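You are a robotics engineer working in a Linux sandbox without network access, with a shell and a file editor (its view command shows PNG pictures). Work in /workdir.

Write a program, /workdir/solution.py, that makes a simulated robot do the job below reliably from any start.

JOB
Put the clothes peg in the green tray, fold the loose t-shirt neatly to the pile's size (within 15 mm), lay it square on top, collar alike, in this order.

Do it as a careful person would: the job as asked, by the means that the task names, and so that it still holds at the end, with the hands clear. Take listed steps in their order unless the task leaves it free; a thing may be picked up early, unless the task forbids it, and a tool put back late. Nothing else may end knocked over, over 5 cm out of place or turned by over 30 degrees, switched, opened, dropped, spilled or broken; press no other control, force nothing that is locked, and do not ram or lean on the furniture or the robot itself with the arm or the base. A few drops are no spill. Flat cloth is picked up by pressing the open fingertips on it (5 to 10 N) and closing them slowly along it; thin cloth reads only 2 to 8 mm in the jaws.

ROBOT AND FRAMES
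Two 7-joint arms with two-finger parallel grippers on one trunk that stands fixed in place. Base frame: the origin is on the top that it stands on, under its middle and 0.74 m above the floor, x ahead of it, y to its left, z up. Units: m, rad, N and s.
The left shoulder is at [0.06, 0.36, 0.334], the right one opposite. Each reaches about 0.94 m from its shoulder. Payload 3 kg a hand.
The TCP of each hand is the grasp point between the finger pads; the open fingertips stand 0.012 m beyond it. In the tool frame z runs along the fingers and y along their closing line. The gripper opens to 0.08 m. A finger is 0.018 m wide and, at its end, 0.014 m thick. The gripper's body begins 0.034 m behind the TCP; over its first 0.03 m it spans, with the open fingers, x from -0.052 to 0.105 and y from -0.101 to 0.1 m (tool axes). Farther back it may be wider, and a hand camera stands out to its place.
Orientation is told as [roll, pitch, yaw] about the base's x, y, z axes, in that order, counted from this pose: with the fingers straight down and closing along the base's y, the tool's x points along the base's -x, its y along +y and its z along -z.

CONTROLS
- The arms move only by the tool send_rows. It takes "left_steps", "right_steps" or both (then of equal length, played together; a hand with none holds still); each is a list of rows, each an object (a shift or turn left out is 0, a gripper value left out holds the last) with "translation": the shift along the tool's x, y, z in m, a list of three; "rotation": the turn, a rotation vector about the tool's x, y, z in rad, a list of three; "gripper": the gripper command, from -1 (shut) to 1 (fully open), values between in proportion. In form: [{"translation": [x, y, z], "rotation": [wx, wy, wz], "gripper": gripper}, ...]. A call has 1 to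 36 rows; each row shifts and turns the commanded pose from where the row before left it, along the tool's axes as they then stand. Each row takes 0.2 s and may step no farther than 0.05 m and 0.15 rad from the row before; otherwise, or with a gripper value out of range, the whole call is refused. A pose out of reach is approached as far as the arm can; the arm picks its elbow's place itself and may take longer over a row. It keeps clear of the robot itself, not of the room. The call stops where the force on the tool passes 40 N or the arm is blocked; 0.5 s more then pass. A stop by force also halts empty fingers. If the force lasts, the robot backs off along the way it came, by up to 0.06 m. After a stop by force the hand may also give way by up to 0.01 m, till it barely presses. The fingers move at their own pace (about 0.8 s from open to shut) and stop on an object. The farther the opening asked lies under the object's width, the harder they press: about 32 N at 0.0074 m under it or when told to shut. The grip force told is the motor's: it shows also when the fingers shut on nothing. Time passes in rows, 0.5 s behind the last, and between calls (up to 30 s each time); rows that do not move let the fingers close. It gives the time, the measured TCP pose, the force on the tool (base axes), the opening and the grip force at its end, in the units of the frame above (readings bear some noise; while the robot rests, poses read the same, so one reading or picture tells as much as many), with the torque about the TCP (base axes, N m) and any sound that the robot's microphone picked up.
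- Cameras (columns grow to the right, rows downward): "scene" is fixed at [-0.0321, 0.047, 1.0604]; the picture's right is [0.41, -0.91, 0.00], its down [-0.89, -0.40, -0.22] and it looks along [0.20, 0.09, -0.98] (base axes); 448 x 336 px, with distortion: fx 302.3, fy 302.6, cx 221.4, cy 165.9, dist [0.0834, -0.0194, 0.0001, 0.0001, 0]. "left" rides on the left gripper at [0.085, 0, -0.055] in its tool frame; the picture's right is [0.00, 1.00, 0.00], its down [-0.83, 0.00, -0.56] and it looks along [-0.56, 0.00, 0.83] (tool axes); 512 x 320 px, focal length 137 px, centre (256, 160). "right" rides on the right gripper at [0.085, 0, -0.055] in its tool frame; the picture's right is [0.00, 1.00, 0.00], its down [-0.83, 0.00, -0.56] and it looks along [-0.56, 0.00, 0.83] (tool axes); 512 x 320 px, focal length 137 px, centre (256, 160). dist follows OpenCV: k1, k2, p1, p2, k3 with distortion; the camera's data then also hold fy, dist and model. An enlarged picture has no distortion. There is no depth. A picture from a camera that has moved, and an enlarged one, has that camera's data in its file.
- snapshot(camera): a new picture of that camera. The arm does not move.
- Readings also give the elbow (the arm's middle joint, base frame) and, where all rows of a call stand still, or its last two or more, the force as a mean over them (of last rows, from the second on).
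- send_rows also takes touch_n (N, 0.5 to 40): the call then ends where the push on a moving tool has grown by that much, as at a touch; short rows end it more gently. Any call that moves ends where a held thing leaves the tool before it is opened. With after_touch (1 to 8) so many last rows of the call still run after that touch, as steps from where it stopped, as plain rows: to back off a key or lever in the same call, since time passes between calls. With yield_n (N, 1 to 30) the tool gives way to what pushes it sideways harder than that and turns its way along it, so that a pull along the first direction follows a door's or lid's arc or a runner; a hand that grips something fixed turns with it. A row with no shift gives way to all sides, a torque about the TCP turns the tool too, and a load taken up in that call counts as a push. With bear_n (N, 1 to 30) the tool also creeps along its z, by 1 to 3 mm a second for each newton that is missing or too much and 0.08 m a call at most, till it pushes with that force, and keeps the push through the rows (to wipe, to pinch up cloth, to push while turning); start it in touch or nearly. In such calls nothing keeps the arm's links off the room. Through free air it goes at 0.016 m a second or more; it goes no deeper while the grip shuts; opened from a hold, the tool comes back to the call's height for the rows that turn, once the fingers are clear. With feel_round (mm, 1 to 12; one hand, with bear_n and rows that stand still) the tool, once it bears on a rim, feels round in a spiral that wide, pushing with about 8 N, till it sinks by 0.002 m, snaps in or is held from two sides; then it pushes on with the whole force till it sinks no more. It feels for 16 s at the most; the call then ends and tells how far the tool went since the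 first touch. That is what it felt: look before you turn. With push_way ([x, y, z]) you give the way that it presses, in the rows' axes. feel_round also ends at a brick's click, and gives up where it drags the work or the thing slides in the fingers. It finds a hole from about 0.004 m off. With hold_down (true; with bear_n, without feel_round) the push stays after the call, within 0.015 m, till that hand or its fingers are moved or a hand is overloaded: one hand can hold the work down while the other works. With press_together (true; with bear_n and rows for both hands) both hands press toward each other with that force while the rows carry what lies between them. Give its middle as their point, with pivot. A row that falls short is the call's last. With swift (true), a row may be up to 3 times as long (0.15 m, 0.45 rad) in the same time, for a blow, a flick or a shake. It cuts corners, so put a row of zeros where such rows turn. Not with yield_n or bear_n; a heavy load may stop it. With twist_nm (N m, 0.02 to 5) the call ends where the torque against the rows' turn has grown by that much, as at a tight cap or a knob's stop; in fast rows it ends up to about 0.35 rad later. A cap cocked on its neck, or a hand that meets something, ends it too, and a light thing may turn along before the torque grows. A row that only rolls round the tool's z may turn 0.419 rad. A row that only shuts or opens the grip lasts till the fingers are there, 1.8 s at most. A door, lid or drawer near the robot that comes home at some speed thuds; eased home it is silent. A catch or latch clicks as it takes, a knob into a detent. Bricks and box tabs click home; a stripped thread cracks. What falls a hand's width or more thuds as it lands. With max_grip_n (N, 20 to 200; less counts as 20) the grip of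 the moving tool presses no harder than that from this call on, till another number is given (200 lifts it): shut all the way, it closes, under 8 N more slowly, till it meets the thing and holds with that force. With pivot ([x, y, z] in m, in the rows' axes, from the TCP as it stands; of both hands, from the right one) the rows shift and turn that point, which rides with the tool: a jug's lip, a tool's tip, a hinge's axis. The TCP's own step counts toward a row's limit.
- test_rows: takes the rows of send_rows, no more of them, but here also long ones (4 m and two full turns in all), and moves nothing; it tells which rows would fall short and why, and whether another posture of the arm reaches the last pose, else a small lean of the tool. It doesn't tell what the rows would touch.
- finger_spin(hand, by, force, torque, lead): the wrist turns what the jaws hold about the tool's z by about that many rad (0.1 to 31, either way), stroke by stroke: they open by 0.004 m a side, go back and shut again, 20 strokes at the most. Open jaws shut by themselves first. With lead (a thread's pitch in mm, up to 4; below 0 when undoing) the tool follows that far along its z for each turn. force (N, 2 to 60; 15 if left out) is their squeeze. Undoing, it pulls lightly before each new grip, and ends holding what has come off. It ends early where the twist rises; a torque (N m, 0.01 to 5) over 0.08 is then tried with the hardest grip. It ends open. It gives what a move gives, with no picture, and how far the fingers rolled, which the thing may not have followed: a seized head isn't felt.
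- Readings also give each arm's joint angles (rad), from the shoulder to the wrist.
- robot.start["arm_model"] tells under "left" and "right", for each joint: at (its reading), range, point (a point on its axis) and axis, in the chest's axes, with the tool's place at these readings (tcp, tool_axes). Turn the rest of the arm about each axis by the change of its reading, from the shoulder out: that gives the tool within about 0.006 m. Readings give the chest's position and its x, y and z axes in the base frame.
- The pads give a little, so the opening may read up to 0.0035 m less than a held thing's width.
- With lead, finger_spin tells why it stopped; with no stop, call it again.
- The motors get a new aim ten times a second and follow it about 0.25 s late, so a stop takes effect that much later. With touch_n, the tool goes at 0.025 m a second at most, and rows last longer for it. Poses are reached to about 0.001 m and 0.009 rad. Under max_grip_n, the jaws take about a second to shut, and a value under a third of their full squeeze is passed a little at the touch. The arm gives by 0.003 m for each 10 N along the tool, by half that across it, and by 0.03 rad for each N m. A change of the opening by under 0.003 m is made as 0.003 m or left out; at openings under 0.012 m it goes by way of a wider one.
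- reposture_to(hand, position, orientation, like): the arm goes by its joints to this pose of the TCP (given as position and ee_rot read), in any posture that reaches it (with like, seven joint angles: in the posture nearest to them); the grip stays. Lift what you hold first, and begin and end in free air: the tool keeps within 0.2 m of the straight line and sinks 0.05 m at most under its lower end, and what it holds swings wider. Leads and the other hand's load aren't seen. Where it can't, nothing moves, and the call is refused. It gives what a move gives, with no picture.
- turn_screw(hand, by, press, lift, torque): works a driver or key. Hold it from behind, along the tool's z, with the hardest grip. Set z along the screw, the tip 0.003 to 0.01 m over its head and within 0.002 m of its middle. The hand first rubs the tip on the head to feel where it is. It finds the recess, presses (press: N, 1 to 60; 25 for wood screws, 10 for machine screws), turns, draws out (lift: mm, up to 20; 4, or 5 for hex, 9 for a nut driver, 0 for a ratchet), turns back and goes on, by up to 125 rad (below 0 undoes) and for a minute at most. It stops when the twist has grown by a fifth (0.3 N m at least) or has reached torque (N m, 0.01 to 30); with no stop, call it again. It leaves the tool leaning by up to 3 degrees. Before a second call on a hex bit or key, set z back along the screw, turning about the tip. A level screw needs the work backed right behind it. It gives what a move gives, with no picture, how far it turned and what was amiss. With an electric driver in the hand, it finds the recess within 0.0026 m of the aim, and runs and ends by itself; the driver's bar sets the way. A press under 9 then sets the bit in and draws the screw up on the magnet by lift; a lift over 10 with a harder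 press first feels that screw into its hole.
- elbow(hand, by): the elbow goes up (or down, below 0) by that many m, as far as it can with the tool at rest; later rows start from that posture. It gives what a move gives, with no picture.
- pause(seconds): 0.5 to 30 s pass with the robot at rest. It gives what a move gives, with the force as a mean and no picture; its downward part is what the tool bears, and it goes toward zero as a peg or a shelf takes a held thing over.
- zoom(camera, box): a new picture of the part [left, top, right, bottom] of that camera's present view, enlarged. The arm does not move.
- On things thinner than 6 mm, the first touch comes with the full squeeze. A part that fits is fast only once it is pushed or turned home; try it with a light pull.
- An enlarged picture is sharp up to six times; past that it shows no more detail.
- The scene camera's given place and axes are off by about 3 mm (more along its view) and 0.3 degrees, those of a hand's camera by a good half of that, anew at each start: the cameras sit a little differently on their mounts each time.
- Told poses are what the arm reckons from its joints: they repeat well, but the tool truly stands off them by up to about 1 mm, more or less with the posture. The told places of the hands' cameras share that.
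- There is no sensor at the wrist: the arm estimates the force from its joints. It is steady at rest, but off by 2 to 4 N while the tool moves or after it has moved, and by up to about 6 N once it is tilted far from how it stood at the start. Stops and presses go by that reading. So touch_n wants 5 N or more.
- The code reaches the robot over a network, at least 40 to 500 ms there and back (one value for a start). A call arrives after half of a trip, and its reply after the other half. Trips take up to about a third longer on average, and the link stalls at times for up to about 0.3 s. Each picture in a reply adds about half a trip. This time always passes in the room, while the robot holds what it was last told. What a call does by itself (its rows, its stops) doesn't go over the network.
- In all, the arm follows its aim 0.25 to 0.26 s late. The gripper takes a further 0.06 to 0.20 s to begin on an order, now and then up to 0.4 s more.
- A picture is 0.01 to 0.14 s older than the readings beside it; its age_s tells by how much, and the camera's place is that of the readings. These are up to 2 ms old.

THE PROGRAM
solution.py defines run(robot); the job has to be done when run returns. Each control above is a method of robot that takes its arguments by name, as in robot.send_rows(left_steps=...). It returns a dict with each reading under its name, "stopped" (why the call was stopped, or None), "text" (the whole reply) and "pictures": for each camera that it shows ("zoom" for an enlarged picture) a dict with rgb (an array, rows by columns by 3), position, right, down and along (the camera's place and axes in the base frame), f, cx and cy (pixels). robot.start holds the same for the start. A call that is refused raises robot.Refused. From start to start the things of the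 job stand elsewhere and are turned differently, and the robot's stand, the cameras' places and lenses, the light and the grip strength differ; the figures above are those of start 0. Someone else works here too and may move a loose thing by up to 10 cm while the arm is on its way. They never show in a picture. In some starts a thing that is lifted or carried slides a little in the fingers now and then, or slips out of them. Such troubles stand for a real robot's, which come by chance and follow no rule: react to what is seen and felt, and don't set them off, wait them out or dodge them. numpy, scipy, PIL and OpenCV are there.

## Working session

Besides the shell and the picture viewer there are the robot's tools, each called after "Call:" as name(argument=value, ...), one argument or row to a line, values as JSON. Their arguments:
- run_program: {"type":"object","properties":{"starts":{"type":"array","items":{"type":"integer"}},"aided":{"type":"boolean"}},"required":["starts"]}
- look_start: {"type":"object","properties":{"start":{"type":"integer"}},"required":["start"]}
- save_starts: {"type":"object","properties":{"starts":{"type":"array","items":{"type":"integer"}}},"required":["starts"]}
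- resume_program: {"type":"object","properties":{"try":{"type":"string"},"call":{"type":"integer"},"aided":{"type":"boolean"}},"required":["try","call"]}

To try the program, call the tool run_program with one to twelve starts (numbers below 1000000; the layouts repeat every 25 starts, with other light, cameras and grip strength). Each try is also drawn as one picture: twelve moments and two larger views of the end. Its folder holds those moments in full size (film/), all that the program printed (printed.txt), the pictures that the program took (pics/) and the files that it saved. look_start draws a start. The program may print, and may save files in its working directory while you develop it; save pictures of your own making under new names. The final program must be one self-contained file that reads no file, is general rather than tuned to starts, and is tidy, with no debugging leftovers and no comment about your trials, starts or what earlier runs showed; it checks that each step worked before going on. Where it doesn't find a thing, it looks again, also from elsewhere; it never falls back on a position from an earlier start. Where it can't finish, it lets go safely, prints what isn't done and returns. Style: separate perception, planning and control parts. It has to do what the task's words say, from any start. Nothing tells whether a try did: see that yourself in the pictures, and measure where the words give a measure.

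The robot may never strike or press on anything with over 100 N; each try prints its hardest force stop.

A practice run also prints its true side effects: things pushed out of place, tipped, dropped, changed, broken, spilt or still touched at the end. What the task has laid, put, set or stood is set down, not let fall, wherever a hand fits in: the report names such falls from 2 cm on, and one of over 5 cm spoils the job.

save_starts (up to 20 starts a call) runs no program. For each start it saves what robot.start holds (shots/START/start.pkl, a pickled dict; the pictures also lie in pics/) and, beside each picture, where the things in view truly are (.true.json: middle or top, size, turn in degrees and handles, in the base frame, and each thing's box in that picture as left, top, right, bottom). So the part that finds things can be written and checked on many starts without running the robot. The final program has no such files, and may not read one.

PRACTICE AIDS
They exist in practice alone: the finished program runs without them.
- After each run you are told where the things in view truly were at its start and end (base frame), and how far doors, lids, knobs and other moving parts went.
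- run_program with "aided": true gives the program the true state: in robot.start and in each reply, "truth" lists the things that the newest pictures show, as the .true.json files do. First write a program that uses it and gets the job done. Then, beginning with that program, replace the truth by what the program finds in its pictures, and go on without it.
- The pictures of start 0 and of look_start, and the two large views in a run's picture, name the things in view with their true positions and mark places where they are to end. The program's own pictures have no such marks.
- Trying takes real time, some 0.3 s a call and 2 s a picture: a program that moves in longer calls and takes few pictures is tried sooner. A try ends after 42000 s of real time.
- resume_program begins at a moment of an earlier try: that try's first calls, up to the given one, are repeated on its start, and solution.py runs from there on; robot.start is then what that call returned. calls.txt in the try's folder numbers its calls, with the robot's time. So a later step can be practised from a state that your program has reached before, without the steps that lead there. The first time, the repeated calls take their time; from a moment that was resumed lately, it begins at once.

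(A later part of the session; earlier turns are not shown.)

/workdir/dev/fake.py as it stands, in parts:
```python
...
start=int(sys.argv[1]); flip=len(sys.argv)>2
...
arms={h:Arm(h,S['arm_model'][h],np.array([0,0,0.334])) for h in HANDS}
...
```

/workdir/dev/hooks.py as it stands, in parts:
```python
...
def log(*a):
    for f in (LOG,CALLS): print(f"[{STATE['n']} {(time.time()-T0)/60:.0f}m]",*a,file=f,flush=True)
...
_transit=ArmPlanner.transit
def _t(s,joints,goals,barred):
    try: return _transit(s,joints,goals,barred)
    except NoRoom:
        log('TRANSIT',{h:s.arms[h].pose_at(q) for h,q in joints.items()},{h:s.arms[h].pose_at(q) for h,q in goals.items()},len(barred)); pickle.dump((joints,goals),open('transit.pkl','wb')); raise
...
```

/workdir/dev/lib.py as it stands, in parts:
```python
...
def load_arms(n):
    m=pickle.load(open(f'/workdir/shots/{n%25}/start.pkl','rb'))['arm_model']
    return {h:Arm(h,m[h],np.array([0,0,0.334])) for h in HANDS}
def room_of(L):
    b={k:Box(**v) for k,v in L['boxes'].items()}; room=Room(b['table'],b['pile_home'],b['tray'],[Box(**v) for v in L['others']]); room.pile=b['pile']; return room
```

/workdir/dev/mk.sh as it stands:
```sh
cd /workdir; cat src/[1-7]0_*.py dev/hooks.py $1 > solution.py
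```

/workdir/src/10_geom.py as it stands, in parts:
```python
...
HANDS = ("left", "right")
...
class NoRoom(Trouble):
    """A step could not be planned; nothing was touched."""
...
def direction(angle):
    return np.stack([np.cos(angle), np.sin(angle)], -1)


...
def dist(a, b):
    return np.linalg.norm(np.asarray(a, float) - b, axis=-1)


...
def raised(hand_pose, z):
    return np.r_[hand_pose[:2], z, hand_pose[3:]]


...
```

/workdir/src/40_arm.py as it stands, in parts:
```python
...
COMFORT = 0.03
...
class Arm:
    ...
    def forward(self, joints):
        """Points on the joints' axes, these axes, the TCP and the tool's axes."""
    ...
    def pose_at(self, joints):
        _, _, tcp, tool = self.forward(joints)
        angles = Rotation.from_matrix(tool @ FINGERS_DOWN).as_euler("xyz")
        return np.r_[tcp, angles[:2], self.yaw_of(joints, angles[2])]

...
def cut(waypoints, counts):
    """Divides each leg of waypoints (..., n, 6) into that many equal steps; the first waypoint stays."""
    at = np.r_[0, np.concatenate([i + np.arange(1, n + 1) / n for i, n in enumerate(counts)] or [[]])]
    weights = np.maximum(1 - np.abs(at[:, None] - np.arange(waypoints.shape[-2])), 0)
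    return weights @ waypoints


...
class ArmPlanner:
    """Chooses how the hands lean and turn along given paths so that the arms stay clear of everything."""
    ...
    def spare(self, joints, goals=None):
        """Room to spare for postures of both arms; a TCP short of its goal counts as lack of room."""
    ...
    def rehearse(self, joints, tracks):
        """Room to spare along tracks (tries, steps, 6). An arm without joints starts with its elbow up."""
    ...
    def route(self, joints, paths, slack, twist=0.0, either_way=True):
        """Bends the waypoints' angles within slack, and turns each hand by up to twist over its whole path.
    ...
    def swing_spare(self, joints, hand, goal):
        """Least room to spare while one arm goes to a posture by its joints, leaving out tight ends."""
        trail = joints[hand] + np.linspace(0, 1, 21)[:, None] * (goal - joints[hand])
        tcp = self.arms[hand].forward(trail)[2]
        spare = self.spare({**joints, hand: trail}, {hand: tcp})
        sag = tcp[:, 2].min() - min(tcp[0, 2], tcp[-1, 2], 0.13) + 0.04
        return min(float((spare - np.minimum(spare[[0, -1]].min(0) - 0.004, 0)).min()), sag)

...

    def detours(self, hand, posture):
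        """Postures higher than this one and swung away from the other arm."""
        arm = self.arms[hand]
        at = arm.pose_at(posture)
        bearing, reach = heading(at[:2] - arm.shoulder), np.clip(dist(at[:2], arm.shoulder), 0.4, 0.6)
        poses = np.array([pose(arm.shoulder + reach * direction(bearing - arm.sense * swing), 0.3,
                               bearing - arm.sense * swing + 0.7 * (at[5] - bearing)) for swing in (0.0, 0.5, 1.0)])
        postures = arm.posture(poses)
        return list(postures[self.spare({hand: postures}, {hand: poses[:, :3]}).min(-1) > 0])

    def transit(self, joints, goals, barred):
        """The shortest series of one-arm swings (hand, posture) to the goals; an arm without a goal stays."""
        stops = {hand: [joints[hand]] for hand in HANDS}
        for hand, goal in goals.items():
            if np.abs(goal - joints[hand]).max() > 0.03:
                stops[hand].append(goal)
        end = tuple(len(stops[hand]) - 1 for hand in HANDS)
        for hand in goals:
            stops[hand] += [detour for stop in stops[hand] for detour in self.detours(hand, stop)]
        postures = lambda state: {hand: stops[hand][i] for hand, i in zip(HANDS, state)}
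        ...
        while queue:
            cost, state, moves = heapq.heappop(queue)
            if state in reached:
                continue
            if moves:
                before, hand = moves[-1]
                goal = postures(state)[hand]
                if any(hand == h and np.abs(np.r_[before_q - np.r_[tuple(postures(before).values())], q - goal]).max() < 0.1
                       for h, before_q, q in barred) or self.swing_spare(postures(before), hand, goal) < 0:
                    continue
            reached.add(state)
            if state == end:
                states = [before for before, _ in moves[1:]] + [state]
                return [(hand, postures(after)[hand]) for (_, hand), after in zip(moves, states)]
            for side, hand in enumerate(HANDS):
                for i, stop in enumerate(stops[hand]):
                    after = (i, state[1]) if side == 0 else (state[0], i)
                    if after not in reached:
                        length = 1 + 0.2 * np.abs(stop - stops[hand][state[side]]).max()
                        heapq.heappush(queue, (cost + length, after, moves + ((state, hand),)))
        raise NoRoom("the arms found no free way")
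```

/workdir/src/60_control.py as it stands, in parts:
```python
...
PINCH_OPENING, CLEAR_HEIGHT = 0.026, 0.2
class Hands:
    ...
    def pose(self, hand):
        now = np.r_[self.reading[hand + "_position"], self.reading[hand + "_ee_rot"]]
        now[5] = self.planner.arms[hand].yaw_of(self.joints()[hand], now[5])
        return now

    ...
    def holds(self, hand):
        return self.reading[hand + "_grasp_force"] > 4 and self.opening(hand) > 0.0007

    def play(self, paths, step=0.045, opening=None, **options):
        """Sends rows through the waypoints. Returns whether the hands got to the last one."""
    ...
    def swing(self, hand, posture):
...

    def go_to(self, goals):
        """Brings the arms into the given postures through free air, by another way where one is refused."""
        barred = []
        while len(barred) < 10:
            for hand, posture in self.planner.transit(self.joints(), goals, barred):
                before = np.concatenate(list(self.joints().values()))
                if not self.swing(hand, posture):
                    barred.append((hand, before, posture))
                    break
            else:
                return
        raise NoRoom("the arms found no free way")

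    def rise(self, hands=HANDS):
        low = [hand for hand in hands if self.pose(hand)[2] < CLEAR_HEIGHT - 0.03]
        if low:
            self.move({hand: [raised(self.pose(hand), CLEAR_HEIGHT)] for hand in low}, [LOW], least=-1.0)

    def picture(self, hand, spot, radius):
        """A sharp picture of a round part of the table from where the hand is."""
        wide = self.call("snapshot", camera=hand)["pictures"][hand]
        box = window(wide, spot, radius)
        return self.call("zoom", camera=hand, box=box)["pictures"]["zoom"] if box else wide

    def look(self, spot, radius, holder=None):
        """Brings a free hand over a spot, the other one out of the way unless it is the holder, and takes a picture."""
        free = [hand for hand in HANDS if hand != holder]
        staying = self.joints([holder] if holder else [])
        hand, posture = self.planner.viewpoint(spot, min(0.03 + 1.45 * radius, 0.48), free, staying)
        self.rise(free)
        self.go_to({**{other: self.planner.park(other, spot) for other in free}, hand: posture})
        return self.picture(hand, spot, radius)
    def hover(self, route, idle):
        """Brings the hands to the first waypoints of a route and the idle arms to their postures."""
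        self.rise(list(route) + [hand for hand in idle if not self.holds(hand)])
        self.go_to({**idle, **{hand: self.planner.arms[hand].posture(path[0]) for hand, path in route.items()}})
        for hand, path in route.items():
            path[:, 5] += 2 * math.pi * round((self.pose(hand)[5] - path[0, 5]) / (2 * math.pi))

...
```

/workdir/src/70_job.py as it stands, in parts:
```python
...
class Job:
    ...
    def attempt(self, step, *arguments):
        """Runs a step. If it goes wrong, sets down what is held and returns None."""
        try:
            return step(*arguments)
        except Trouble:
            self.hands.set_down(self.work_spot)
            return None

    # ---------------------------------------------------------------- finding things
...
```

```bash
cd /workdir/dev && cat lib.py fake.py all.sh sp.sh; ls /tmp/fake/*/transit.pkl
```

```text
import sys,time,glob,os; sys.path.insert(0,'/workdir/dev')
exec(''.join(open(f).read() for f in sorted(glob.glob('/workdir/src/[1-7]0_*.py'))))
from util import topview,loadpic,grid,pickle,json
from truthroom import truth_room
np.set_printoptions(precision=3,suppress=True,linewidth=200)
def true_room(n):
    r=truth_room(n); a=heading(r['along'])
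    table=Box(r['along']*(r['s0']+r['s1'])/2+r['back']*(r['front_t']+r['back_t']+0.015)/2,a,(r['s1']-r['s0'],r['back_t']+0.015-r['front_t']))
    return Room(table,Box(r['pile']['centre'][:2],math.radians(r['pile']['yaw']+90),(0.229,0.189),0.042),Box(r['tray']['centre'][:2],math.radians(r['tray']['yaw']),(0.13,0.10),0.028),[Box(r['sign'],a,(0.21,0.117),0.134)])
def load_arms(n):
    m=pickle.load(open(f'/workdir/shots/{n%25}/start.pkl','rb'))['arm_model']
    return {h:Arm(h,m[h],np.array([0,0,0.334])) for h in HANDS}
def room_of(L):
    b={k:Box(**v) for k,v in L['boxes'].items()}; room=Room(b['table'],b['pile_home'],b['tray'],[Box(**v) for v in L['others']]); room.pile=b['pile']; return room
import os,sys,pickle,glob,traceback
sys.path.insert(0,'/workdir/dev')
start=int(sys.argv[1]); flip=len(sys.argv)>2
os.makedirs(f'/tmp/fake/999_start{start}',exist_ok=True); os.chdir(f'/tmp/fake/999_start{start}')
exec(open('/workdir/solution.py').read())
from util import loadpic
from truthroom import truth_room
S=pickle.load(open(f'/workdir/shots/{start%25}/start.pkl','rb')); TR=truth_room(start)
arms={h:Arm(h,S['arm_model'][h],np.array([0,0,0.334])) for h in HANDS}
d=glob.glob(f'/workdir/runs/0[23][90]_start{200+start%25}')
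real={f.split('/')[-1][:-4]:loadpic(f) for f in sorted(glob.glob(d[0]+'/pics/00*.png'))} if d else {}
queue=[real[k] for k in real if not k.startswith('000')][:6]
OUT=np.array([(0,0.159),(0.25,0.159),(0.25,0.2),(0.33,0.24),(0.385,0.15),(0.43,0.053),(0.422,0)]); OUT=np.r_[OUT,OUT[::-1]*[1,-1]].astype('f4')
M=np.array([(a,b) for a in np.arange(0,0.44,0.004) for b in np.arange(-0.24,0.241,0.004) if cv2.pointPolygonTest(OUT,(a,b),False)>=0])
class R:
    class Refused(Exception): pass
    def __init__(s):
        s.q={h:np.array(S[h+'_joint angles']) for h in arms}; s.w={h:0.08 for h in arms}; s.held={}; s.trail={}
        a=heading(TR['along']); s.table=Box(TR['along']*(TR['s0']+TR['s1'])/2+TR['back']*(TR['front_t']+TR['back_t'])/2,a,(TR['s1']-TR['s0'],TR['back_t']-TR['front_t']))
        s.pile=Box(TR['pile']['centre'][:2],math.radians(TR['pile']['yaw']+90),(0.229,0.189),0.042); s.home=s.pile.centre.copy()
        s.tray=Box(TR['tray']['centre'][:2],math.radians(TR['tray']['yaw']),(0.13,0.10),0.028); s.sign=Box(TR['sign'],a,(0.21,0.117),0.134)
        s.peg=Box(TR['peg']['centre'][:2],math.radians(TR['peg']['yaw']),PEG_SIZE,0.014)
        c=np.array(TR['heap']['centre'][:2]); tip=np.array(TR['heap']['own_corners'][3][:2]); s.sign1=(1 if flip else -1)*(1 if s.pile.centre[1]>0 else 1)
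        g=dist(M,(0.33,0.24*s.sign1)); rnd=np.random.default_rng(0); u=unit(c-tip)
        s.W=np.where((g<0.08)[:,None],tip+g[:,None]*direction(heading(u)+rnd.uniform(-.7,.7,len(g))),c+0.01*u+0.095*np.sqrt(rnd.random((len(g),1)))*direction(rnd.uniform(0,7,len(g))))
        s.up=False; s.z=0.003; s.start={**S,**s.rep()}
        if real: s.start['pictures']={k:real['000_'+k] for k in ('scene','left','right')}
    def tcp(s,h): return arms[h].forward(s.q[h])[2:]
    def rep(s):
        r=dict(text='',stopped=None)
        for h in arms:
            p,A=s.tcp(h); r[h+'_position']=p.round(4); r[h+'_ee_rot']=Rotation.from_matrix(A@FINGERS_DOWN).as_euler('xyz').round(3); r[h+'_joint angles']=s.q[h].round(3); r[h+'_force']=[0,0,0]
            r[h+'_gripper_width']=0.004 if h in s.held else s.w[h]; r[h+'_grasp_force']=30*(s.w[h]<0.003)
        return r
    def release(s):
        hs=list(s.held); T={h:np.array(s.trail[h]) for h in hs}; top=max(t[:,2].max() for t in T.values()); t0=T[hs[0]]
        if s.held[hs[0]]=='peg': s.peg=Box(t0[-1,:2],s.tray.angle,PEG_SIZE,0.014)
        elif len(hs)==2:
            a,b=[T[h][-1,:2] for h in hs]; a0,b0=[T[h][0,:2] for h in hs]; e=unit(b-a); n=left_of(e); n=n*np.sign(n@(t0[-5,:2]-a))
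            if top>0.28 and t0[-1,2]<0.05:
                ma,mb=[M[s.held[h]] for h in hs]; me=unit(mb-ma); mn=left_of(me); off=(M-ma)@mn; sg=np.sign(off.mean()); off=off*sg
                s.W=(a+b)/2+((M-(ma+mb)/2)@me)[:,None]*e+np.where(off<-0.025,-off,off)[:,None]*n; s.up=sg*(left_of(e)@n)<0; s.z=0.003
            elif top>0.28: s.W=(s.W-(a0+b0)/2)@turn_2d(heading(b-a)-heading(b0-a0)).T+(a+b)/2-0.012*n; s.z=0.06
            else:
                m=(a+a0)/2; n=left_of(unit((b+b0)/2-m)); n=n*np.sign(n@(a0-a)); o=(s.W-m)@n; s.W=s.W-2*np.maximum(o,0)[:,None]*n
        else: s.W=t0[-1,:2]+(s.W-s.W.mean(0))*0.4
        s.held={}
    def send_rows(s,**k):
        for i in range(len(k.get('left_steps') or k['right_steps'])):
            for h in arms:
                if h+'_steps' not in k: continue
                row=k[h+'_steps'][i]; p0,A=s.tcp(h)
                assert np.linalg.norm(row.get('rotation',[0]))<=0.15 and np.linalg.norm(row.get('translation',[0]))<=0.05
                p=p0+A@np.array(row.get('translation',[0,0,0])); s.q[h]=arms[h].follow(s.q[h],p,A@Rotation.from_rotvec(row.get('rotation',[0,0,0])).as_matrix())
                if h in s.held: s.trail[h].append(p)
                if p[2]<0.03 and s.w[h]>0.06 and s.pile.gap(p[:2])<0.009:
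                    sh=(p-p0)[:2]*min(1,(0.009-s.pile.gap(p[:2]))/max(1e-6,dist(p,p0))); s.pile.centre=s.pile.centre+sh; s.W=s.W+sh*(s.z>0.05)
                if 'gripper' in row:
                    assert -1<=row['gripper']<=1
                    s.w[h]=(row['gripper']+1)*0.04
                    if s.w[h]>0.01 and h in s.held and p[2]<0.12 and dist(p,s.trail[h][0])>0.01: s.release()
                    elif s.w[h]<0.003 and h not in s.held:
                        if dist(p[:2],s.peg.centre)<0.012: s.held[h]='peg'
                        elif dist(s.W,p[:2]).min()<0.01: s.held[h]=int(np.argmin(dist(s.W,p[:2])-0.1*dist(M,(0.22,0))))
                        s.trail[h]=[p]
        if len(s.held)==1:
            (h,i),=s.held.items()
            if i!='peg' and s.trail[h][-1][2]>0.15 and h+'_steps' in k:
                p=s.trail[h][-1]; e=unit(p[:2]-s.trail[h][-3][:2]); g=dist(M,M[i]); L=g.max()
                s.W=p[:2]-np.maximum(g-0.23,0)[:,None]*e+np.minimum(0.06,L-g)[:,None]*np.sin(M[:,:1]*900+M[:,1:]*700)*left_of(e)
        return s.rep()
    def reposture_to(s,hand,position,orientation,like): s.q[hand]=np.array(like); return s.rep()
    def render(s,camera,box):
        p,A=s.tcp(camera); k=min(512/(box[2]-box[0]),320/(box[3]-box[1]))
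        pic=dict(position=p+A@[0.085,0,-0.055],right=A@[0,1,0],down=A@unit([-0.83,0,-0.56]),along=A@unit([-0.56,0,0.83]),f=137*k,cx=(256-box[0])*k,cy=(160-box[1])*k)
        im=np.full((int((box[3]-box[1])*k),int((box[2]-box[0])*k),3),70,'u1'); pic['rgb']=im
        def px(P):
            r=P-pic['position']; z=np.maximum(r@pic['along'],0.02); return np.c_[pic['cx']+pic['f']*(r@pic['right'])/z,pic['cy']+pic['f']*(r@pic['down'])/z].round().astype('i4')
        def prism(c,z0,z1,col): cv2.fillConvexPoly(im,cv2.convexHull(px(np.vstack([np.insert(c,2,z,axis=1) for z in (z0,z1)]))),col)
        yy,xx=np.mgrid[:im.shape[0],:im.shape[1]]; ray=pic['along']+(xx-pic['cx'])[...,None]/pic['f']*pic['right']+(yy-pic['cy'])[...,None]/pic['f']*pic['down']
        im[s.table.gap(pic['position'][:2]+ray[...,:2]*(pic['position'][2]/np.maximum(-ray[...,2],1e-3))[...,None])<0]=190
        prism(s.tray.corners(),0.02,0.028,(50,110,60)); 
        if 'peg' not in s.held.values(): prism(s.peg.corners(),0.004,0.014,(190,150,110))
        prism(s.pile.world(np.array([(-.114,.094),(.09,.094),(.114,.05),(.114,-.05),(.09,-.094),(-.114,-.094)])),0.015,0.025,(200,100,40))
        rad=max(1,int(round(0.003*pic['f']/pic['position'][2])))
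        for q in px(np.insert(s.W,2,s.z,axis=1)): cv2.circle(im,tuple(map(int,q)),rad,(200,100,40),-1)
        if s.up:
            for q in px(np.insert(s.W[dist(M,(0.28,0))<0.03],2,s.z,axis=1)): cv2.circle(im,tuple(map(int,q)),rad,(230,230,230),-1)
        return pic
    def snapshot(s,camera): return dict(text='',pictures={camera:queue.pop(0) if queue else s.render(camera,[0,0,512,320])})
    def zoom(s,camera,box):
        pic=s.render(camera,box); cv2.imwrite(f'{STATE["n"]+1:03d}.png',pic['rgb'][:,:,::-1]); return dict(text='',pictures={'zoom':pic})
r=R(); Survey.other_things=lambda *a:[r.sign]; run(r)
b=box_around(r.W,r.pile.angle); print(start,'calls',STATE['n'],'cpu %.0f'%time.process_time(),'pile off %.3f'%dist(r.pile.centre,r.home),'shirt',r.pile.local(b.centre),b.size,'peg',r.tray.gap(r.peg.centre)<0)
cd /workdir/dev; export OMP_NUM_THREADS=1 OPENBLAS_NUM_THREADS=1
for n in ${L:-0 1 2 3 4 5 6 7 8 9 10 11 12 13 14 15 16 17 18 19 20 21 23 24}; do echo $n; done | xargs -P2 -I{} sh -c "timeout ${T:-90} python fake.py {} $1 2>&1 | tr '\n' ' ' | cut -c1-230; echo"
for n in $*; do echo $n $(grep -h 'choose ' $n/log.txt 2>/dev/null | python -c "
import sys,re
print(*[('F' if 'FAILED' in l else '')+str(int(1000*max(eval(re.search(r'(\[[-0-9., ]*\])',l.split('choose')[1]).group(1)) or [0]))) for l in sys.stdin])" | cut -c1-150); done
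/tmp/fake/999_start1/transit.pkl
/tmp/fake/999_start14/transit.pkl
/tmp/fake/999_start2/transit.pkl
/tmp/fake/999_start5/transit.pkl
```

```bash
cd /workdir/dev && cat > tr.py <<'E'
from lib import *
for n in (2,14,5):
    d=f'/tmp/fake/999_start{n}'
    joints,goals=pickle.load(open(d+'/transit.pkl','rb'))
    room=room_of(pickle.load(open(d+'/looks.pkl','rb'))[-1]); P=ArmPlanner(load_arms(n),room)
    print(n)
    for h in HANDS:
        print(' ',h,P.arms[h].pose_at(joints[h]),joints[h],'->',P.arms[h].pose_at(goals[h]))
        print('    spare',P.spare(joints,{h:P.arms[h].forward(joints[h])[2]}))
        for g in [goals[h]]+P.detours(h,joints[h]):
            trail=joints[h]+np.linspace(0,1,21)[:,None]*(g-joints[h]); sp=P.spare({**joints,h:trail},{h:P.arms[h].forward(trail)[2]})
            print('    ',round(P.swing_spare(joints,h,g),3),sp.min(0).argmin(),sp.min(1).argmin())
E
python tr.py
```

```text
2
  left [ 0.049  0.148  0.2   -0.44   0.187  0.951] [ 2.198 -0.44   0.168  3.046  2.352 -0.569  0.888] -> [ 0.338 -0.014  0.48  -0.     0.25  -0.933]
    spare [ 0.143  0.132  0.038  0.337  0.009  0.246  0.337 -0.01   0.562  0.618  0.464  0.38   0.06   0.121]
     -0.079 2 6
     -0.051 13 20
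     -0.016 13 17
  right [ 0.283  0.31   0.2   -0.108 -0.278  3.567] [ 0.389  1.462  1.588  1.299 -1.173  1.593 -1.85 ] -> [ 0.447 -0.524  0.3   -0.     0.    -0.4  ]
    spare [0.346 0.329 0.274 0.072 0.503 0.235 0.375 0.045 0.637 0.693 0.269 0.221 0.06  0.121]
     0.045 7 0
     -0.095 3 8
     0.016 3 5
     0.039 7 0
14
  left [ 0.083  0.109  0.2   -0.299  0.729 -0.627] [ 0.293 -0.525  0.815  2.838  0.847  1.498 -0.032] -> [ 0.406  0.144  0.479  0.     0.25  -0.558]
    spare [0.042 0.117 0.074 0.257 0.098 0.287 0.345 0.032 0.577 0.633 0.433 0.434 0.06  0.045]
     0.017 13 6
     0.021 2 20
     -0.007 13 16
     0.012 13 7
  right [ 0.261 -0.106  0.2   -0.674  0.38   2.685] [ 2.936  0.748 -2.107  3.246 -0.75  -0.668 -1.046] -> [ 0.447 -0.524  0.3   -0.     0.    -0.4  ]
    spare [ 0.389  0.209  0.139  0.33  -0.01   0.203  0.286 -0.05   0.622  0.595  0.631  0.657  0.06   0.045]
     -0.025 7 0
     -0.027 7 0
     -0.027 7 0
     -0.027 7 0
5
  left [ 0.195  0.168  0.2   -0.475 -0.292 -2.537] [ 0.821 -0.429 -0.003  2.852  0.196  1.247 -1.903] -> [ 0.433 -0.066  0.479  0.     0.25  -0.852]
    spare [0.107 0.22  0.217 0.351 0.084 0.301 0.326 0.029 0.54  0.596 0.361 0.298 0.06  0.038]
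     -0.003 13 9
     0.004 13 20
     0.029 7 0
     0.029 7 0
  right [ 0.122 -0.107  0.2    0.267  0.38   1.528] [ 1.579 -0.433 -0.367  2.828  0.018  1.152 -0.211] -> [ 0.407 -0.597  0.3   -0.    -0.    -0.6  ]
    spare [0.093 0.127 0.061 0.245 0.098 0.302 0.365 0.034 0.617 0.673 0.558 0.55  0.06  0.038]
     -0.003 0 11
     0.004 13 20
     0.015 13 20
```

```bash
cd /workdir && python - <<'E'
import re
p='src/40_arm.py'; s=open(p).read()
s=s.replace('''    def detours(self, hand, posture):''','''    def way_out(self, joints, hand, start, height, wanted):
        """Waypoints on which a hand rises to a height and draws back till its arm has the room wanted."""
        shifts = np.vstack([(0, 0), *[reach * direction(np.arange(8) * math.pi / 4) for reach in (0.07, 0.15)]])
        first = raised(start, max(start[2], 0.08))
        paths = np.array([[start, first, pose(start[:2] + shift, height, start[5] + turn, lean * start[4], lean * start[3])]
                          for shift in shifts for lean in (1.0, 0.4) for turn in (0.0, 0.5, -0.5)])
        spare = self.rehearse(joints, {hand: cut(paths, [1, 5])})
        on_way = (spare - np.minimum(spare[:, :1] - 0.004, 0)).min((1, 2))
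        effort = np.abs(paths[:, 2] - raised(start, height)) @ [0.08, 0.08, 0, 0.005, 0.005, 0.008]
        return paths[np.argmax(2 * np.minimum(on_way, 0.004) + np.minimum(spare[:, -1].min(-1), wanted) - effort), 1:]

    def detours(self, hand, posture):''')
s=s.replace('''    def transit(self, joints, goals, barred):
        """The shortest series of one-arm swings (hand, posture) to the goals; an arm without a goal stays."""''','''    def transit(self, joints, goals, barred, least):
        """The shortest series of one-arm swings (hand, posture) to the goals, or None; an arm without a goal stays."""''')
s=s.replace("self.swing_spare(postures(before), hand, goal) < 0:","self.swing_spare(postures(before), hand, goal) < least:")
s=s.replace('''        raise NoRoom("the arms found no free way")
''','''        return None
''')
open(p,'w').write(s)
p='src/60_control.py'; s=open(p).read()
a=s.index('    def go_to(self'); b=s.index('    def picture(self')
s=s[:a]+'''    def go_to(self, goals):
        """Brings the arms into the given postures through free air; draws them back first where no way is free."""
        barred, leasts = [], [0.0, -0.004, -0.012, -0.02]
        while leasts and len(barred) < 12:
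            swings = self.planner.transit(self.joints(), goals, barred, leasts[0])
            if swings is None:
                del leasts[0]
                for hand in goals:
                    self.draw_back(hand, max(self.pose(hand)[2], 0.28), 0.09)
                continue
            for hand, posture in swings:
                before = np.concatenate(list(self.joints().values()))
                if not self.swing(hand, posture):
                    barred.append((hand, before, posture))
                    break
            else:
                return
        raise NoRoom("the arms found no free way")

    def draw_back(self, hand, height, wanted):
        path = self.planner.way_out(self.joints(), hand, self.pose(hand), height, wanted)
        path = path[dist(path, self.pose(hand)) > 0.005]
        if len(path):
            self.play({hand: path})

    def rise(self, hands=HANDS):
        for hand in hands:
            if self.pose(hand)[2] < CLEAR_HEIGHT - 0.03:
                self.draw_back(hand, CLEAR_HEIGHT, COMFORT)

'''+s[b:]
s=s.replace("self.go_to({**idle, **{hand: self.planner.arms[hand].posture(path[0]) for hand, path in route.items()}})",
"free = {hand: posture for hand, posture in idle.items() if not self.holds(hand)}\n        self.go_to({**free, **{hand: self.planner.arms[hand].posture(path[0]) for hand, path in route.items()}})")
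open(p,'w').write(s)
p='dev/hooks.py'; s=open(p).read()
a=s.index('def _t(s,joints')
s=s[:a]+'''def _t(s,joints,goals,barred,least):
    r=_transit(s,joints,goals,barred,least)
    if r is None:
        log('TRANSIT',least,{h:s.arms[h].pose_at(q) for h,q in joints.items()},{h:s.arms[h].pose_at(q) for h,q in goals.items()},len(barred)); pickle.dump((joints,goals),open('transit.pkl','wb'))
    return r
ArmPlanner.transit=_t
'''
open(p,'w').write(s)
E
sh dev/mk.sh && cd dev && L="2 14 5 4 9 16" T=150 sh all.sh; grep -c TRANSIT /tmp/fake/999_start{2,14,5,4,9,16}/log.txt; grep GAVE /tmp/fake/999_start{2,14,5,4,9,16}/log.txt
```

```text
14 calls 187 cpu 21 pile off 0.002 shirt [-0.     0.001] [0.237 0.188] peg True 

2 calls 195 cpu 27 pile off 0.004 shirt [ 0.001 -0.001] [0.237 0.189] peg True 

Not done ['lay it on the pile'] there is no room for the arms to make a move 5 calls 170 cpu 20 pile off 0.143 shirt [-0.     0.001] [0.238 0.188] peg True 

4 calls 198 cpu 26 pile off 0.002 shirt [ 0.002 -0.   ] [0.235 0.189] peg True 

Not done ['fold the t-shirt', 'lay it on the pile'] there is no room for the arms to make a move 16 calls 138 cpu 15 pile off 0.057 shirt [-0.071  0.421] [0.452 0.326] peg True 

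Not done ['put the peg in the tray', 'fold the t-shirt', 'lay it on the pile'] the peg was not found or could not be moved 9 calls 138 cpu 43 pile off 0.000 shirt [0.124 0.252] [0.191 0.19 ] peg False 

/tmp/fake/999_start2/log.txt:0
/tmp/fake/999_start14/log.txt:0
/tmp/fake/999_start5/log.txt:0
/tmp/fake/999_start4/log.txt:0
/tmp/fake/999_start9/log.txt:0
/tmp/fake/999_start16/log.txt:0
/tmp/fake/999_start5/log.txt:[168 0m] GAVE UP there is no room for the arms to make a move
/tmp/fake/999_start9/log.txt:[136 1m] GAVE UP the peg was not found or could not be moved
/tmp/fake/999_start16/log.txt:[136 0m] GAVE UP there is no room for the arms to make a move
```

Call:
run_program(
  starts=[0,2,4,6,8,10,11,12,13,14,17,19],
  aided=true,
)

```text
start 0: the program ran to its end; ended at 822 s after 381 calls; force stops 1, the hardest at 43 N; side effects: stall pile was pushed out of place; picture: runs/031_start0/film.png
truly, at the start (base frame, m): clothes peg middle [0.101, -0.012, 0.007], turned -30.0 degrees; green tray top [0.377, 0.42, 0.004], turned 111.0 degrees; orange t-shirt middle [0.269, 0.153, 0.022], its own corners (two of the hem, then the upper outer ends) [[0.32, 0.132, 0.003], [0.262, 0.152, 0.002], [0.292, 0.219, 0.001], [0.214, 0.043, 0.002]], the middle of its top edge [0.212, 0.163, 0.002], 22% lying open; folded orange t-shirt middle [0.539, 0.228, 0.031], turned 42.0 degrees; folded orange t-shirt middle [0.54, 0.243, 0.01], turned 39.0 degrees; green tray middle [0.377, 0.42, 0.014], turned 21.0 degrees; price sign middle [0.291, 0.657, 0.067], turned 45.0 degrees
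truly, at the end (base frame, m): clothes peg middle [0.37, 0.414, 0.011], turned 20.0 degrees; green tray top [0.377, 0.42, 0.004], turned 111.0 degrees; orange t-shirt middle [0.297, 0.127, 0.007], its own corners (two of the hem, then the upper outer ends) [[0.255, -0.109, 0.012], [0.086, 0.077, 0.001], [0.248, 0.307, 0.001], [0.525, 0.093, 0.013]], the middle of its top edge [0.408, 0.269, 0.024], 80% lying open
Not done ['fold the t-shirt', 'lay it on the pile'] the t-shirt could not be laid flat

start 2: the program ran to its end; ended at 607 s after 273 calls; force stops 0; side effects: stall pile was pushed out of place; picture: runs/031_start2/film.png
truly, at the start (base frame, m): clothes peg middle [0.127, 0.128, 0.007], turned 110.0 degrees; green tray top [0.515, 0.532, 0.004], turned 102.0 degrees; orange t-shirt middle [0.304, 0.225, 0.022], its own corners (two of the hem, then the upper outer ends) [[0.357, 0.241, 0.003], [0.3, 0.219, 0.002], [0.28, 0.29, 0.001], [0.333, 0.105, 0.001]], the middle of its top edge [0.254, 0.196, 0.002], 22% lying open; green tray middle [0.515, 0.532, 0.014], turned 12.0 degrees; price sign middle [0.362, 0.727, 0.067], turned 45.0 degrees; folded orange t-shirt middle [0.592, 0.246, 0.031], turned 46.0 degrees; folded orange t-shirt middle [0.589, 0.258, 0.01], turned 44.0 degrees
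truly, at the end (base frame, m): clothes peg middle [0.517, 0.534, 0.011], turned -166.0 degrees; green tray top [0.515, 0.532, 0.004], turned 102.0 degrees; orange t-shirt middle [0.287, 0.13, 0.007], its own corners (two of the hem, then the upper outer ends) [[0.282, 0.383, 0.011], [0.434, 0.307, 0.014], [0.278, 0.039, 0.021], [0.094, 0.133, 0.001]], the middle of its top edge [0.228, -0.061, 0.002], 69% lying open; price sign middle [0.362, 0.727, 0.067], turned 45.0 degrees; green tray middle [0.515, 0.532, 0.014], turned 12.0 degrees
Not done ['fold the t-shirt', 'lay it on the pile'] the arms found no free way

start 4: the program ran to its end; ended at 648 s after 326 calls; force stops 0; side effects: none; picture: runs/031_start4/film.png
truly, at the start (base frame, m): clothes peg middle [0.284, -0.054, 0.007], turned -136.0 degrees; green tray top [0.638, -0.353, 0.004], turned 19.0 degrees; orange t-shirt middle [0.289, -0.348, 0.022], its own corners (two of the hem, then the upper outer ends) [[0.312, -0.398, 0.003], [0.283, -0.344, 0.002], [0.351, -0.315, 0.001], [0.174, -0.391, 0.002]], the middle of its top edge [0.254, -0.302, 0.002], 22% lying open; folded orange t-shirt middle [0.495, -0.619, 0.031], turned -49.0 degrees; green tray middle [0.638, -0.353, 0.014], turned -71.0 degrees; folded orange t-shirt middle [0.51, -0.621, 0.01], turned -51.0 degrees; price sign middle [0.833, -0.326, 0.067], turned -45.0 degrees
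truly, at the end (base frame, m): clothes peg middle [0.644, -0.354, 0.011], turned 79.0 degrees; green tray top [0.638, -0.353, 0.004], turned 19.0 degrees; orange t-shirt middle [0.465, -0.63, 0.06], its own corners (two of the hem, then the upper outer ends) [[0.464, -0.555, 0.047], [0.521, -0.613, 0.043], [0.488, -0.658, 0.07], [0.466, -0.576, 0.054]], the middle of its top edge [0.586, -0.58, 0.043], 28% lying open; folded orange t-shirt middle [0.491, -0.617, 0.031], turned -56.0 degrees; folded orange t-shirt middle [0.501, -0.621, 0.01], turned -57.0 degrees

start 6: the program ran to its end; ended at 444 s after 199 calls; force stops 0; side effects: stall pile was pushed out of place; picture: runs/031_start6/film.png
truly, at the start (base frame, m): clothes peg middle [0.134, -0.011, 0.007], turned -15.0 degrees; green tray top [0.353, 0.462, 0.004], turned 121.0 degrees; orange t-shirt middle [0.265, 0.078, 0.022], its own corners (two of the hem, then the upper outer ends) [[0.32, 0.083, 0.003], [0.259, 0.074, 0.002], [0.255, 0.147, 0.001], [0.268, -0.045, 0.002]], the middle of its top edge [0.21, 0.06, 0.002], 22% lying open; green tray middle [0.353, 0.462, 0.014], turned 31.0 degrees; folded orange t-shirt middle [0.467, 0.229, 0.031], turned 48.0 degrees; folded orange t-shirt middle [0.462, 0.242, 0.01], turned 46.0 degrees; price sign middle [0.291, 0.657, 0.067], turned 45.0 degrees
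truly, at the end (base frame, m): clothes peg middle [0.359, 0.468, 0.011], turned -4.0 degrees; green tray top [0.353, 0.462, 0.004], turned 121.0 degrees; orange t-shirt middle [0.275, 0.06, 0.007], its own corners (two of the hem, then the upper outer ends) [[0.045, 0.175, 0.013], [0.185, 0.269, 0.011], [0.384, 0.005, 0.005], [0.163, -0.15, 0.009]], the middle of its top edge [0.412, -0.089, 0.003], 74% lying open
Not done ['fold the t-shirt', 'lay it on the pile'] there is no room for the arms to make a move

start 8: the program ran to its end; ended at 277 s after 142 calls; force stops 0; side effects: none; picture: runs/031_start8/film.png
truly, at the start (base frame, m): clothes peg middle [0.093, 0.199, 0.007], turned -95.0 degrees; green tray top [0.373, 0.457, 0.004], turned 166.0 degrees; orange t-shirt middle [0.373, 0.206, 0.022], its own corners (two of the hem, then the upper outer ends) [[0.427, 0.22, 0.003], [0.368, 0.201, 0.002], [0.352, 0.273, 0.001], [0.394, 0.085, 0.001]], the middle of its top edge [0.321, 0.18, 0.002], 22% lying open; green tray middle [0.373, 0.457, 0.014], turned 76.0 degrees; price sign middle [0.362, 0.727, 0.067], turned 45.0 degrees; folded orange t-shirt middle [0.656, 0.36, 0.031], turned 60.0 degrees
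truly, at the end (base frame, m): clothes peg middle [0.372, 0.459, 0.011], turned 71.0 degrees; green tray top [0.373, 0.457, 0.004], turned 166.0 degrees; orange t-shirt middle [0.32, 0.143, 0.005], its own corners (two of the hem, then the upper outer ends) [[0.225, -0.116, 0.003], [0.056, 0.138, 0.002], [0.304, 0.374, 0.012], [0.486, 0.055, 0.001]], the middle of its top edge [0.483, 0.253, 0.002], 93% lying open; green tray middle [0.373, 0.457, 0.014], turned 76.0 degrees; folded orange t-shirt middle [0.656, 0.36, 0.031], turned 60.0 degrees; folded orange t-shirt middle [0.646, 0.369, 0.01], turned 58.0 degrees; price sign middle [0.362, 0.727, 0.067], turned 45.0 degrees
Not done ['fold the t-shirt', 'lay it on the pile'] the arms found no free way

start 10: the program ran to its end; ended at 236 s after 117 calls; force stops 0; side effects: none; picture: runs/031_start10/film.png
truly, at the start (base frame, m): clothes peg middle [0.134, 0.109, 0.007], turned -106.0 degrees; green tray top [0.366, 0.447, 0.004], turned 153.0 degrees; orange t-shirt middle [0.401, 0.164, 0.022], its own corners (two of the hem, then the upper outer ends) [[0.454, 0.179, 0.003], [0.396, 0.159, 0.002], [0.378, 0.23, 0.001], [0.426, 0.043, 0.002]], the middle of its top edge [0.35, 0.136, 0.002], 22% lying open; green tray middle [0.366, 0.447, 0.014], turned 63.0 degrees; price sign middle [0.362, 0.727, 0.067], turned 45.0 degrees; folded orange t-shirt middle [0.655, 0.346, 0.031], turned 35.0 degrees; folded orange t-shirt middle [0.659, 0.362, 0.01], turned 32.0 degrees
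truly, at the end (base frame, m): clothes peg middle [0.362, 0.435, 0.011], turned 63.0 degrees; green tray top [0.366, 0.447, 0.004], turned 153.0 degrees; orange t-shirt middle [0.327, 0.153, 0.005], its own corners (two of the hem, then the upper outer ends) [[0.244, -0.115, 0.003], [0.064, 0.129, 0.003], [0.286, 0.364, 0.004], [0.5, 0.08, 0.001]], the middle of its top edge [0.484, 0.275, 0.002], 93% lying open; green tray middle [0.366, 0.447, 0.014], turned 63.0 degrees; folded orange t-shirt middle [0.655, 0.346, 0.031], turned 35.0 degrees; price sign middle [0.362, 0.727, 0.067], turned 45.0 degrees; folded orange t-shirt middle [0.659, 0.362, 0.01], turned 32.0 degrees
Not done ['fold the t-shirt', 'lay it on the pile'] the arms found no free way

start 11: the program ran to its end; ended at 206 s after 127 calls; force stops 0; side effects: stall pile was pushed out of place; picture: runs/031_start11/film.png
truly, at the start (base frame, m): clothes peg middle [0.094, -0.028, 0.007], turned -164.0 degrees; green tray top [0.405, 0.494, 0.004], turned 115.0 degrees; orange t-shirt middle [0.356, 0.217, 0.022], its own corners (two of the hem, then the upper outer ends) [[0.411, 0.22, 0.003], [0.35, 0.213, 0.002], [0.348, 0.286, 0.001], [0.355, 0.094, 0.002]], the middle of its top edge [0.3, 0.201, 0.002], 22% lying open; folded orange t-shirt middle [0.581, 0.274, 0.031], turned 41.0 degrees; green tray middle [0.405, 0.494, 0.014], turned 25.0 degrees; folded orange t-shirt middle [0.583, 0.289, 0.01], turned 39.0 degrees; price sign middle [0.362, 0.727, 0.067], turned 45.0 degrees
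truly, at the end (base frame, m): clothes peg middle [0.403, 0.493, 0.011], turned -176.0 degrees; green tray top [0.405, 0.494, 0.004], turned 115.0 degrees; orange t-shirt middle [0.352, 0.187, 0.006], its own corners (two of the hem, then the upper outer ends) [[0.314, -0.088, 0.004], [0.1, 0.121, 0.009], [0.289, 0.399, 0.016], [0.53, 0.113, 0.012]], the middle of its top edge [0.49, 0.328, 0.002], 92% lying open; green tray middle [0.405, 0.494, 0.014], turned 25.0 degrees; price sign middle [0.362, 0.727, 0.067], turned 45.0 degrees
Not done ['fold the t-shirt', 'lay it on the pile'] the arms found no free way

start 12: the program ran to its end; ended at 613 s after 267 calls; force stops 0; side effects: stall pile was pushed out of place; stall tee is still touched; picture: runs/031_start12/film.png
truly, at the start (base frame, m): clothes peg middle [0.126, 0.004, 0.007], turned -87.0 degrees; green tray top [0.411, 0.49, 0.004], turned 169.0 degrees; orange t-shirt middle [0.236, 0.111, 0.022], its own corners (two of the hem, then the upper outer ends) [[0.292, 0.105, 0.003], [0.23, 0.108, 0.002], [0.24, 0.181, 0.001], [0.215, -0.01, 0.002]], the middle of its top edge [0.179, 0.104, 0.002], 22% lying open; green tray middle [0.411, 0.49, 0.014], turned 79.0 degrees; price sign middle [0.291, 0.657, 0.067], turned 45.0 degrees; folded orange t-shirt middle [0.54, 0.268, 0.031], turned 59.0 degrees; folded orange t-shirt middle [0.53, 0.276, 0.01], turned 56.0 degrees
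truly, at the end (base frame, m): clothes peg middle [0.407, 0.491, 0.011], turned 104.0 degrees; green tray top [0.411, 0.49, 0.004], turned 169.0 degrees; orange t-shirt middle [0.306, 0.068, 0.007], its own corners (two of the hem, then the upper outer ends) [[0.211, 0.266, 0.028], [0.487, 0.156, 0.035], [0.44, -0.085, 0.032], [0.114, 0.055, 0.001]], the middle of its top edge [0.244, -0.112, 0.002], 82% lying open; green tray middle [0.411, 0.49, 0.014], turned 79.0 degrees; folded orange t-shirt middle [0.663, 0.396, 0.031], turned 56.0 degrees; price sign middle [0.291, 0.657, 0.067], turned 45.0 degrees; folded orange t-shirt middle [0.644, 0.402, 0.01], turned 56.0 degrees
Not done ['fold the t-shirt', 'lay it on the pile'] the arms found no free way

start 13: the program ran to its end; ended at 353 s after 158 calls; force stops 0; side effects: none; picture: runs/031_start13/film.png
truly, at the start (base frame, m): clothes peg middle [0.12, 0.08, 0.007], turned -98.0 degrees; green tray top [0.399, 0.535, 0.004], turned 166.0 degrees; orange t-shirt middle [0.35, 0.151, 0.022], its own corners (two of the hem, then the upper outer ends) [[0.403, 0.135, 0.003], [0.343, 0.149, 0.002], [0.367, 0.219, 0.001], [0.306, 0.036, 0.002]], the middle of its top edge [0.292, 0.155, 0.002], 22% lying open; green tray middle [0.399, 0.535, 0.014], turned 76.0 degrees; price sign middle [0.362, 0.727, 0.067], turned 45.0 degrees; folded orange t-shirt middle [0.661, 0.374, 0.031], turned 66.0 degrees; folded orange t-shirt middle [0.653, 0.384, 0.01], turned 63.0 degrees
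truly, at the end (base frame, m): clothes peg middle [0.393, 0.535, 0.011], turned -94.0 degrees; green tray top [0.399, 0.535, 0.004], turned 166.0 degrees; orange t-shirt middle [0.263, 0.07, 0.014], its own corners (two of the hem, then the upper outer ends) [[0.245, 0.001, 0.007], [0.218, 0.036, 0.015], [0.262, 0.044, 0.022], [0.276, 0.009, 0.008]], the middle of its top edge [0.186, -0.033, 0.002], 27% lying open
Not done ['lay it on the pile'] there is no room for the arms to make a move

start 14: the program ran to its end; ended at 747 s after 338 calls; force stops 0; side effects: none; picture: runs/031_start14/film.png
truly, at the start (base frame, m): clothes peg middle [0.128, 0.138, 0.007], turned 176.0 degrees; green tray top [0.35, 0.49, 0.004], turned 132.0 degrees; orange t-shirt middle [0.34, 0.232, 0.022], its own corners (two of the hem, then the upper outer ends) [[0.391, 0.254, 0.003], [0.336, 0.226, 0.002], [0.308, 0.294, 0.001], [0.382, 0.116, 0.002]], the middle of its top edge [0.293, 0.197, 0.002], 22% lying open; green tray middle [0.35, 0.49, 0.014], turned 42.0 degrees; price sign middle [0.362, 0.727, 0.067], turned 45.0 degrees; folded orange t-shirt middle [0.666, 0.378, 0.031], turned 61.0 degrees; folded orange t-shirt middle [0.656, 0.387, 0.01], turned 59.0 degrees
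truly, at the end (base frame, m): clothes peg middle [0.349, 0.498, 0.011], turned -105.0 degrees; green tray top [0.35, 0.49, 0.004], turned 132.0 degrees; orange t-shirt middle [0.258, 0.048, 0.015], its own corners (two of the hem, then the upper outer ends) [[0.229, -0.034, 0.009], [0.19, 0.004, 0.015], [0.236, 0.05, 0.009], [0.295, -0.064, 0.001]], the middle of its top edge [0.181, -0.016, 0.003], 26% lying open
Not done ['lay it on the pile'] there is no room for the arms to make a move

start 17: the program ran to its end; ended at 579 s after 260 calls; force stops 0; side effects: stall pile was pushed out of place; picture: runs/031_start17/film.png
truly, at the start (base frame, m): clothes peg middle [0.107, -0.031, 0.007], turned 49.0 degrees; green tray top [0.36, 0.513, 0.004], turned 131.0 degrees; orange t-shirt middle [0.3, 0.244, 0.022], its own corners (two of the hem, then the upper outer ends) [[0.353, 0.228, 0.003], [0.293, 0.242, 0.002], [0.316, 0.312, 0.001], [0.256, 0.128, 0.002]], the middle of its top edge [0.242, 0.248, 0.002], 22% lying open; green tray middle [0.36, 0.513, 0.014], turned 41.0 degrees; price sign middle [0.362, 0.727, 0.067], turned 45.0 degrees; folded orange t-shirt middle [0.582, 0.318, 0.031], turned 58.0 degrees; folded orange t-shirt middle [0.572, 0.327, 0.01], turned 55.0 degrees
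truly, at the end (base frame, m): clothes peg middle [0.353, 0.514, 0.011], turned 68.0 degrees; green tray top [0.359, 0.513, 0.004], turned 131.0 degrees; orange t-shirt middle [0.376, 0.265, 0.015], its own corners (two of the hem, then the upper outer ends) [[0.361, 0.367, 0.007], [0.42, 0.305, 0.01], [0.396, 0.253, 0.006], [0.387, 0.295, 0.008]], the middle of its top edge [0.395, 0.357, 0.007], 26% lying open; green tray middle [0.359, 0.513, 0.014], turned 41.0 degrees; price sign middle [0.362, 0.727, 0.067], turned 45.0 degrees; folded orange t-shirt middle [0.659, 0.4, 0.031], turned 55.0 degrees; folded orange t-shirt middle [0.642, 0.405, 0.01], turned 54.0 degrees
Not done ['fold the t-shirt', 'lay it on the pile'] the arms found no free way

start 19: the program ran to its end; ended at 384 s after 214 calls; force stops 0; side effects: none; picture: runs/031_start19/film.png
truly, at the start (base frame, m): clothes peg middle [0.123, 0.193, 0.007], turned -162.0 degrees; green tray top [0.367, 0.478, 0.004], turned 166.0 degrees; orange t-shirt middle [0.397, 0.191, 0.022], its own corners (two of the hem, then the upper outer ends) [[0.451, 0.203, 0.003], [0.391, 0.187, 0.002], [0.379, 0.259, 0.001], [0.414, 0.069, 0.002]], the middle of its top edge [0.344, 0.167, 0.002], 22% lying open; green tray middle [0.367, 0.478, 0.014], turned 76.0 degrees; folded orange t-shirt middle [0.656, 0.364, 0.031], turned 64.0 degrees; price sign middle [0.362, 0.727, 0.067], turned 45.0 degrees; folded orange t-shirt middle [0.647, 0.374, 0.01], turned 61.0 degrees
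truly, at the end (base frame, m): clothes peg middle [0.123, 0.193, 0.007], turned -162.0 degrees; green tray top [0.367, 0.478, 0.004], turned 166.0 degrees; orange t-shirt middle [0.397, 0.191, 0.022], its own corners (two of the hem, then the upper outer ends) [[0.451, 0.203, 0.003], [0.391, 0.187, 0.002], [0.379, 0.259, 0.001], [0.414, 0.069, 0.002]], the middle of its top edge [0.344, 0.167, 0.002], 22% lying open; green tray middle [0.367, 0.478, 0.014], turned 76.0 degrees; price sign middle [0.362, 0.727, 0.067], turned 45.0 degrees; folded orange t-shirt middle [0.656, 0.364, 0.031], turned 64.0 degrees; folded orange t-shirt middle [0.647, 0.374, 0.01], turned 61.0 degrees
Not done ['put the peg in the tray', 'fold the t-shirt', 'lay it on the pile'] the peg was not found or could not be moved
```

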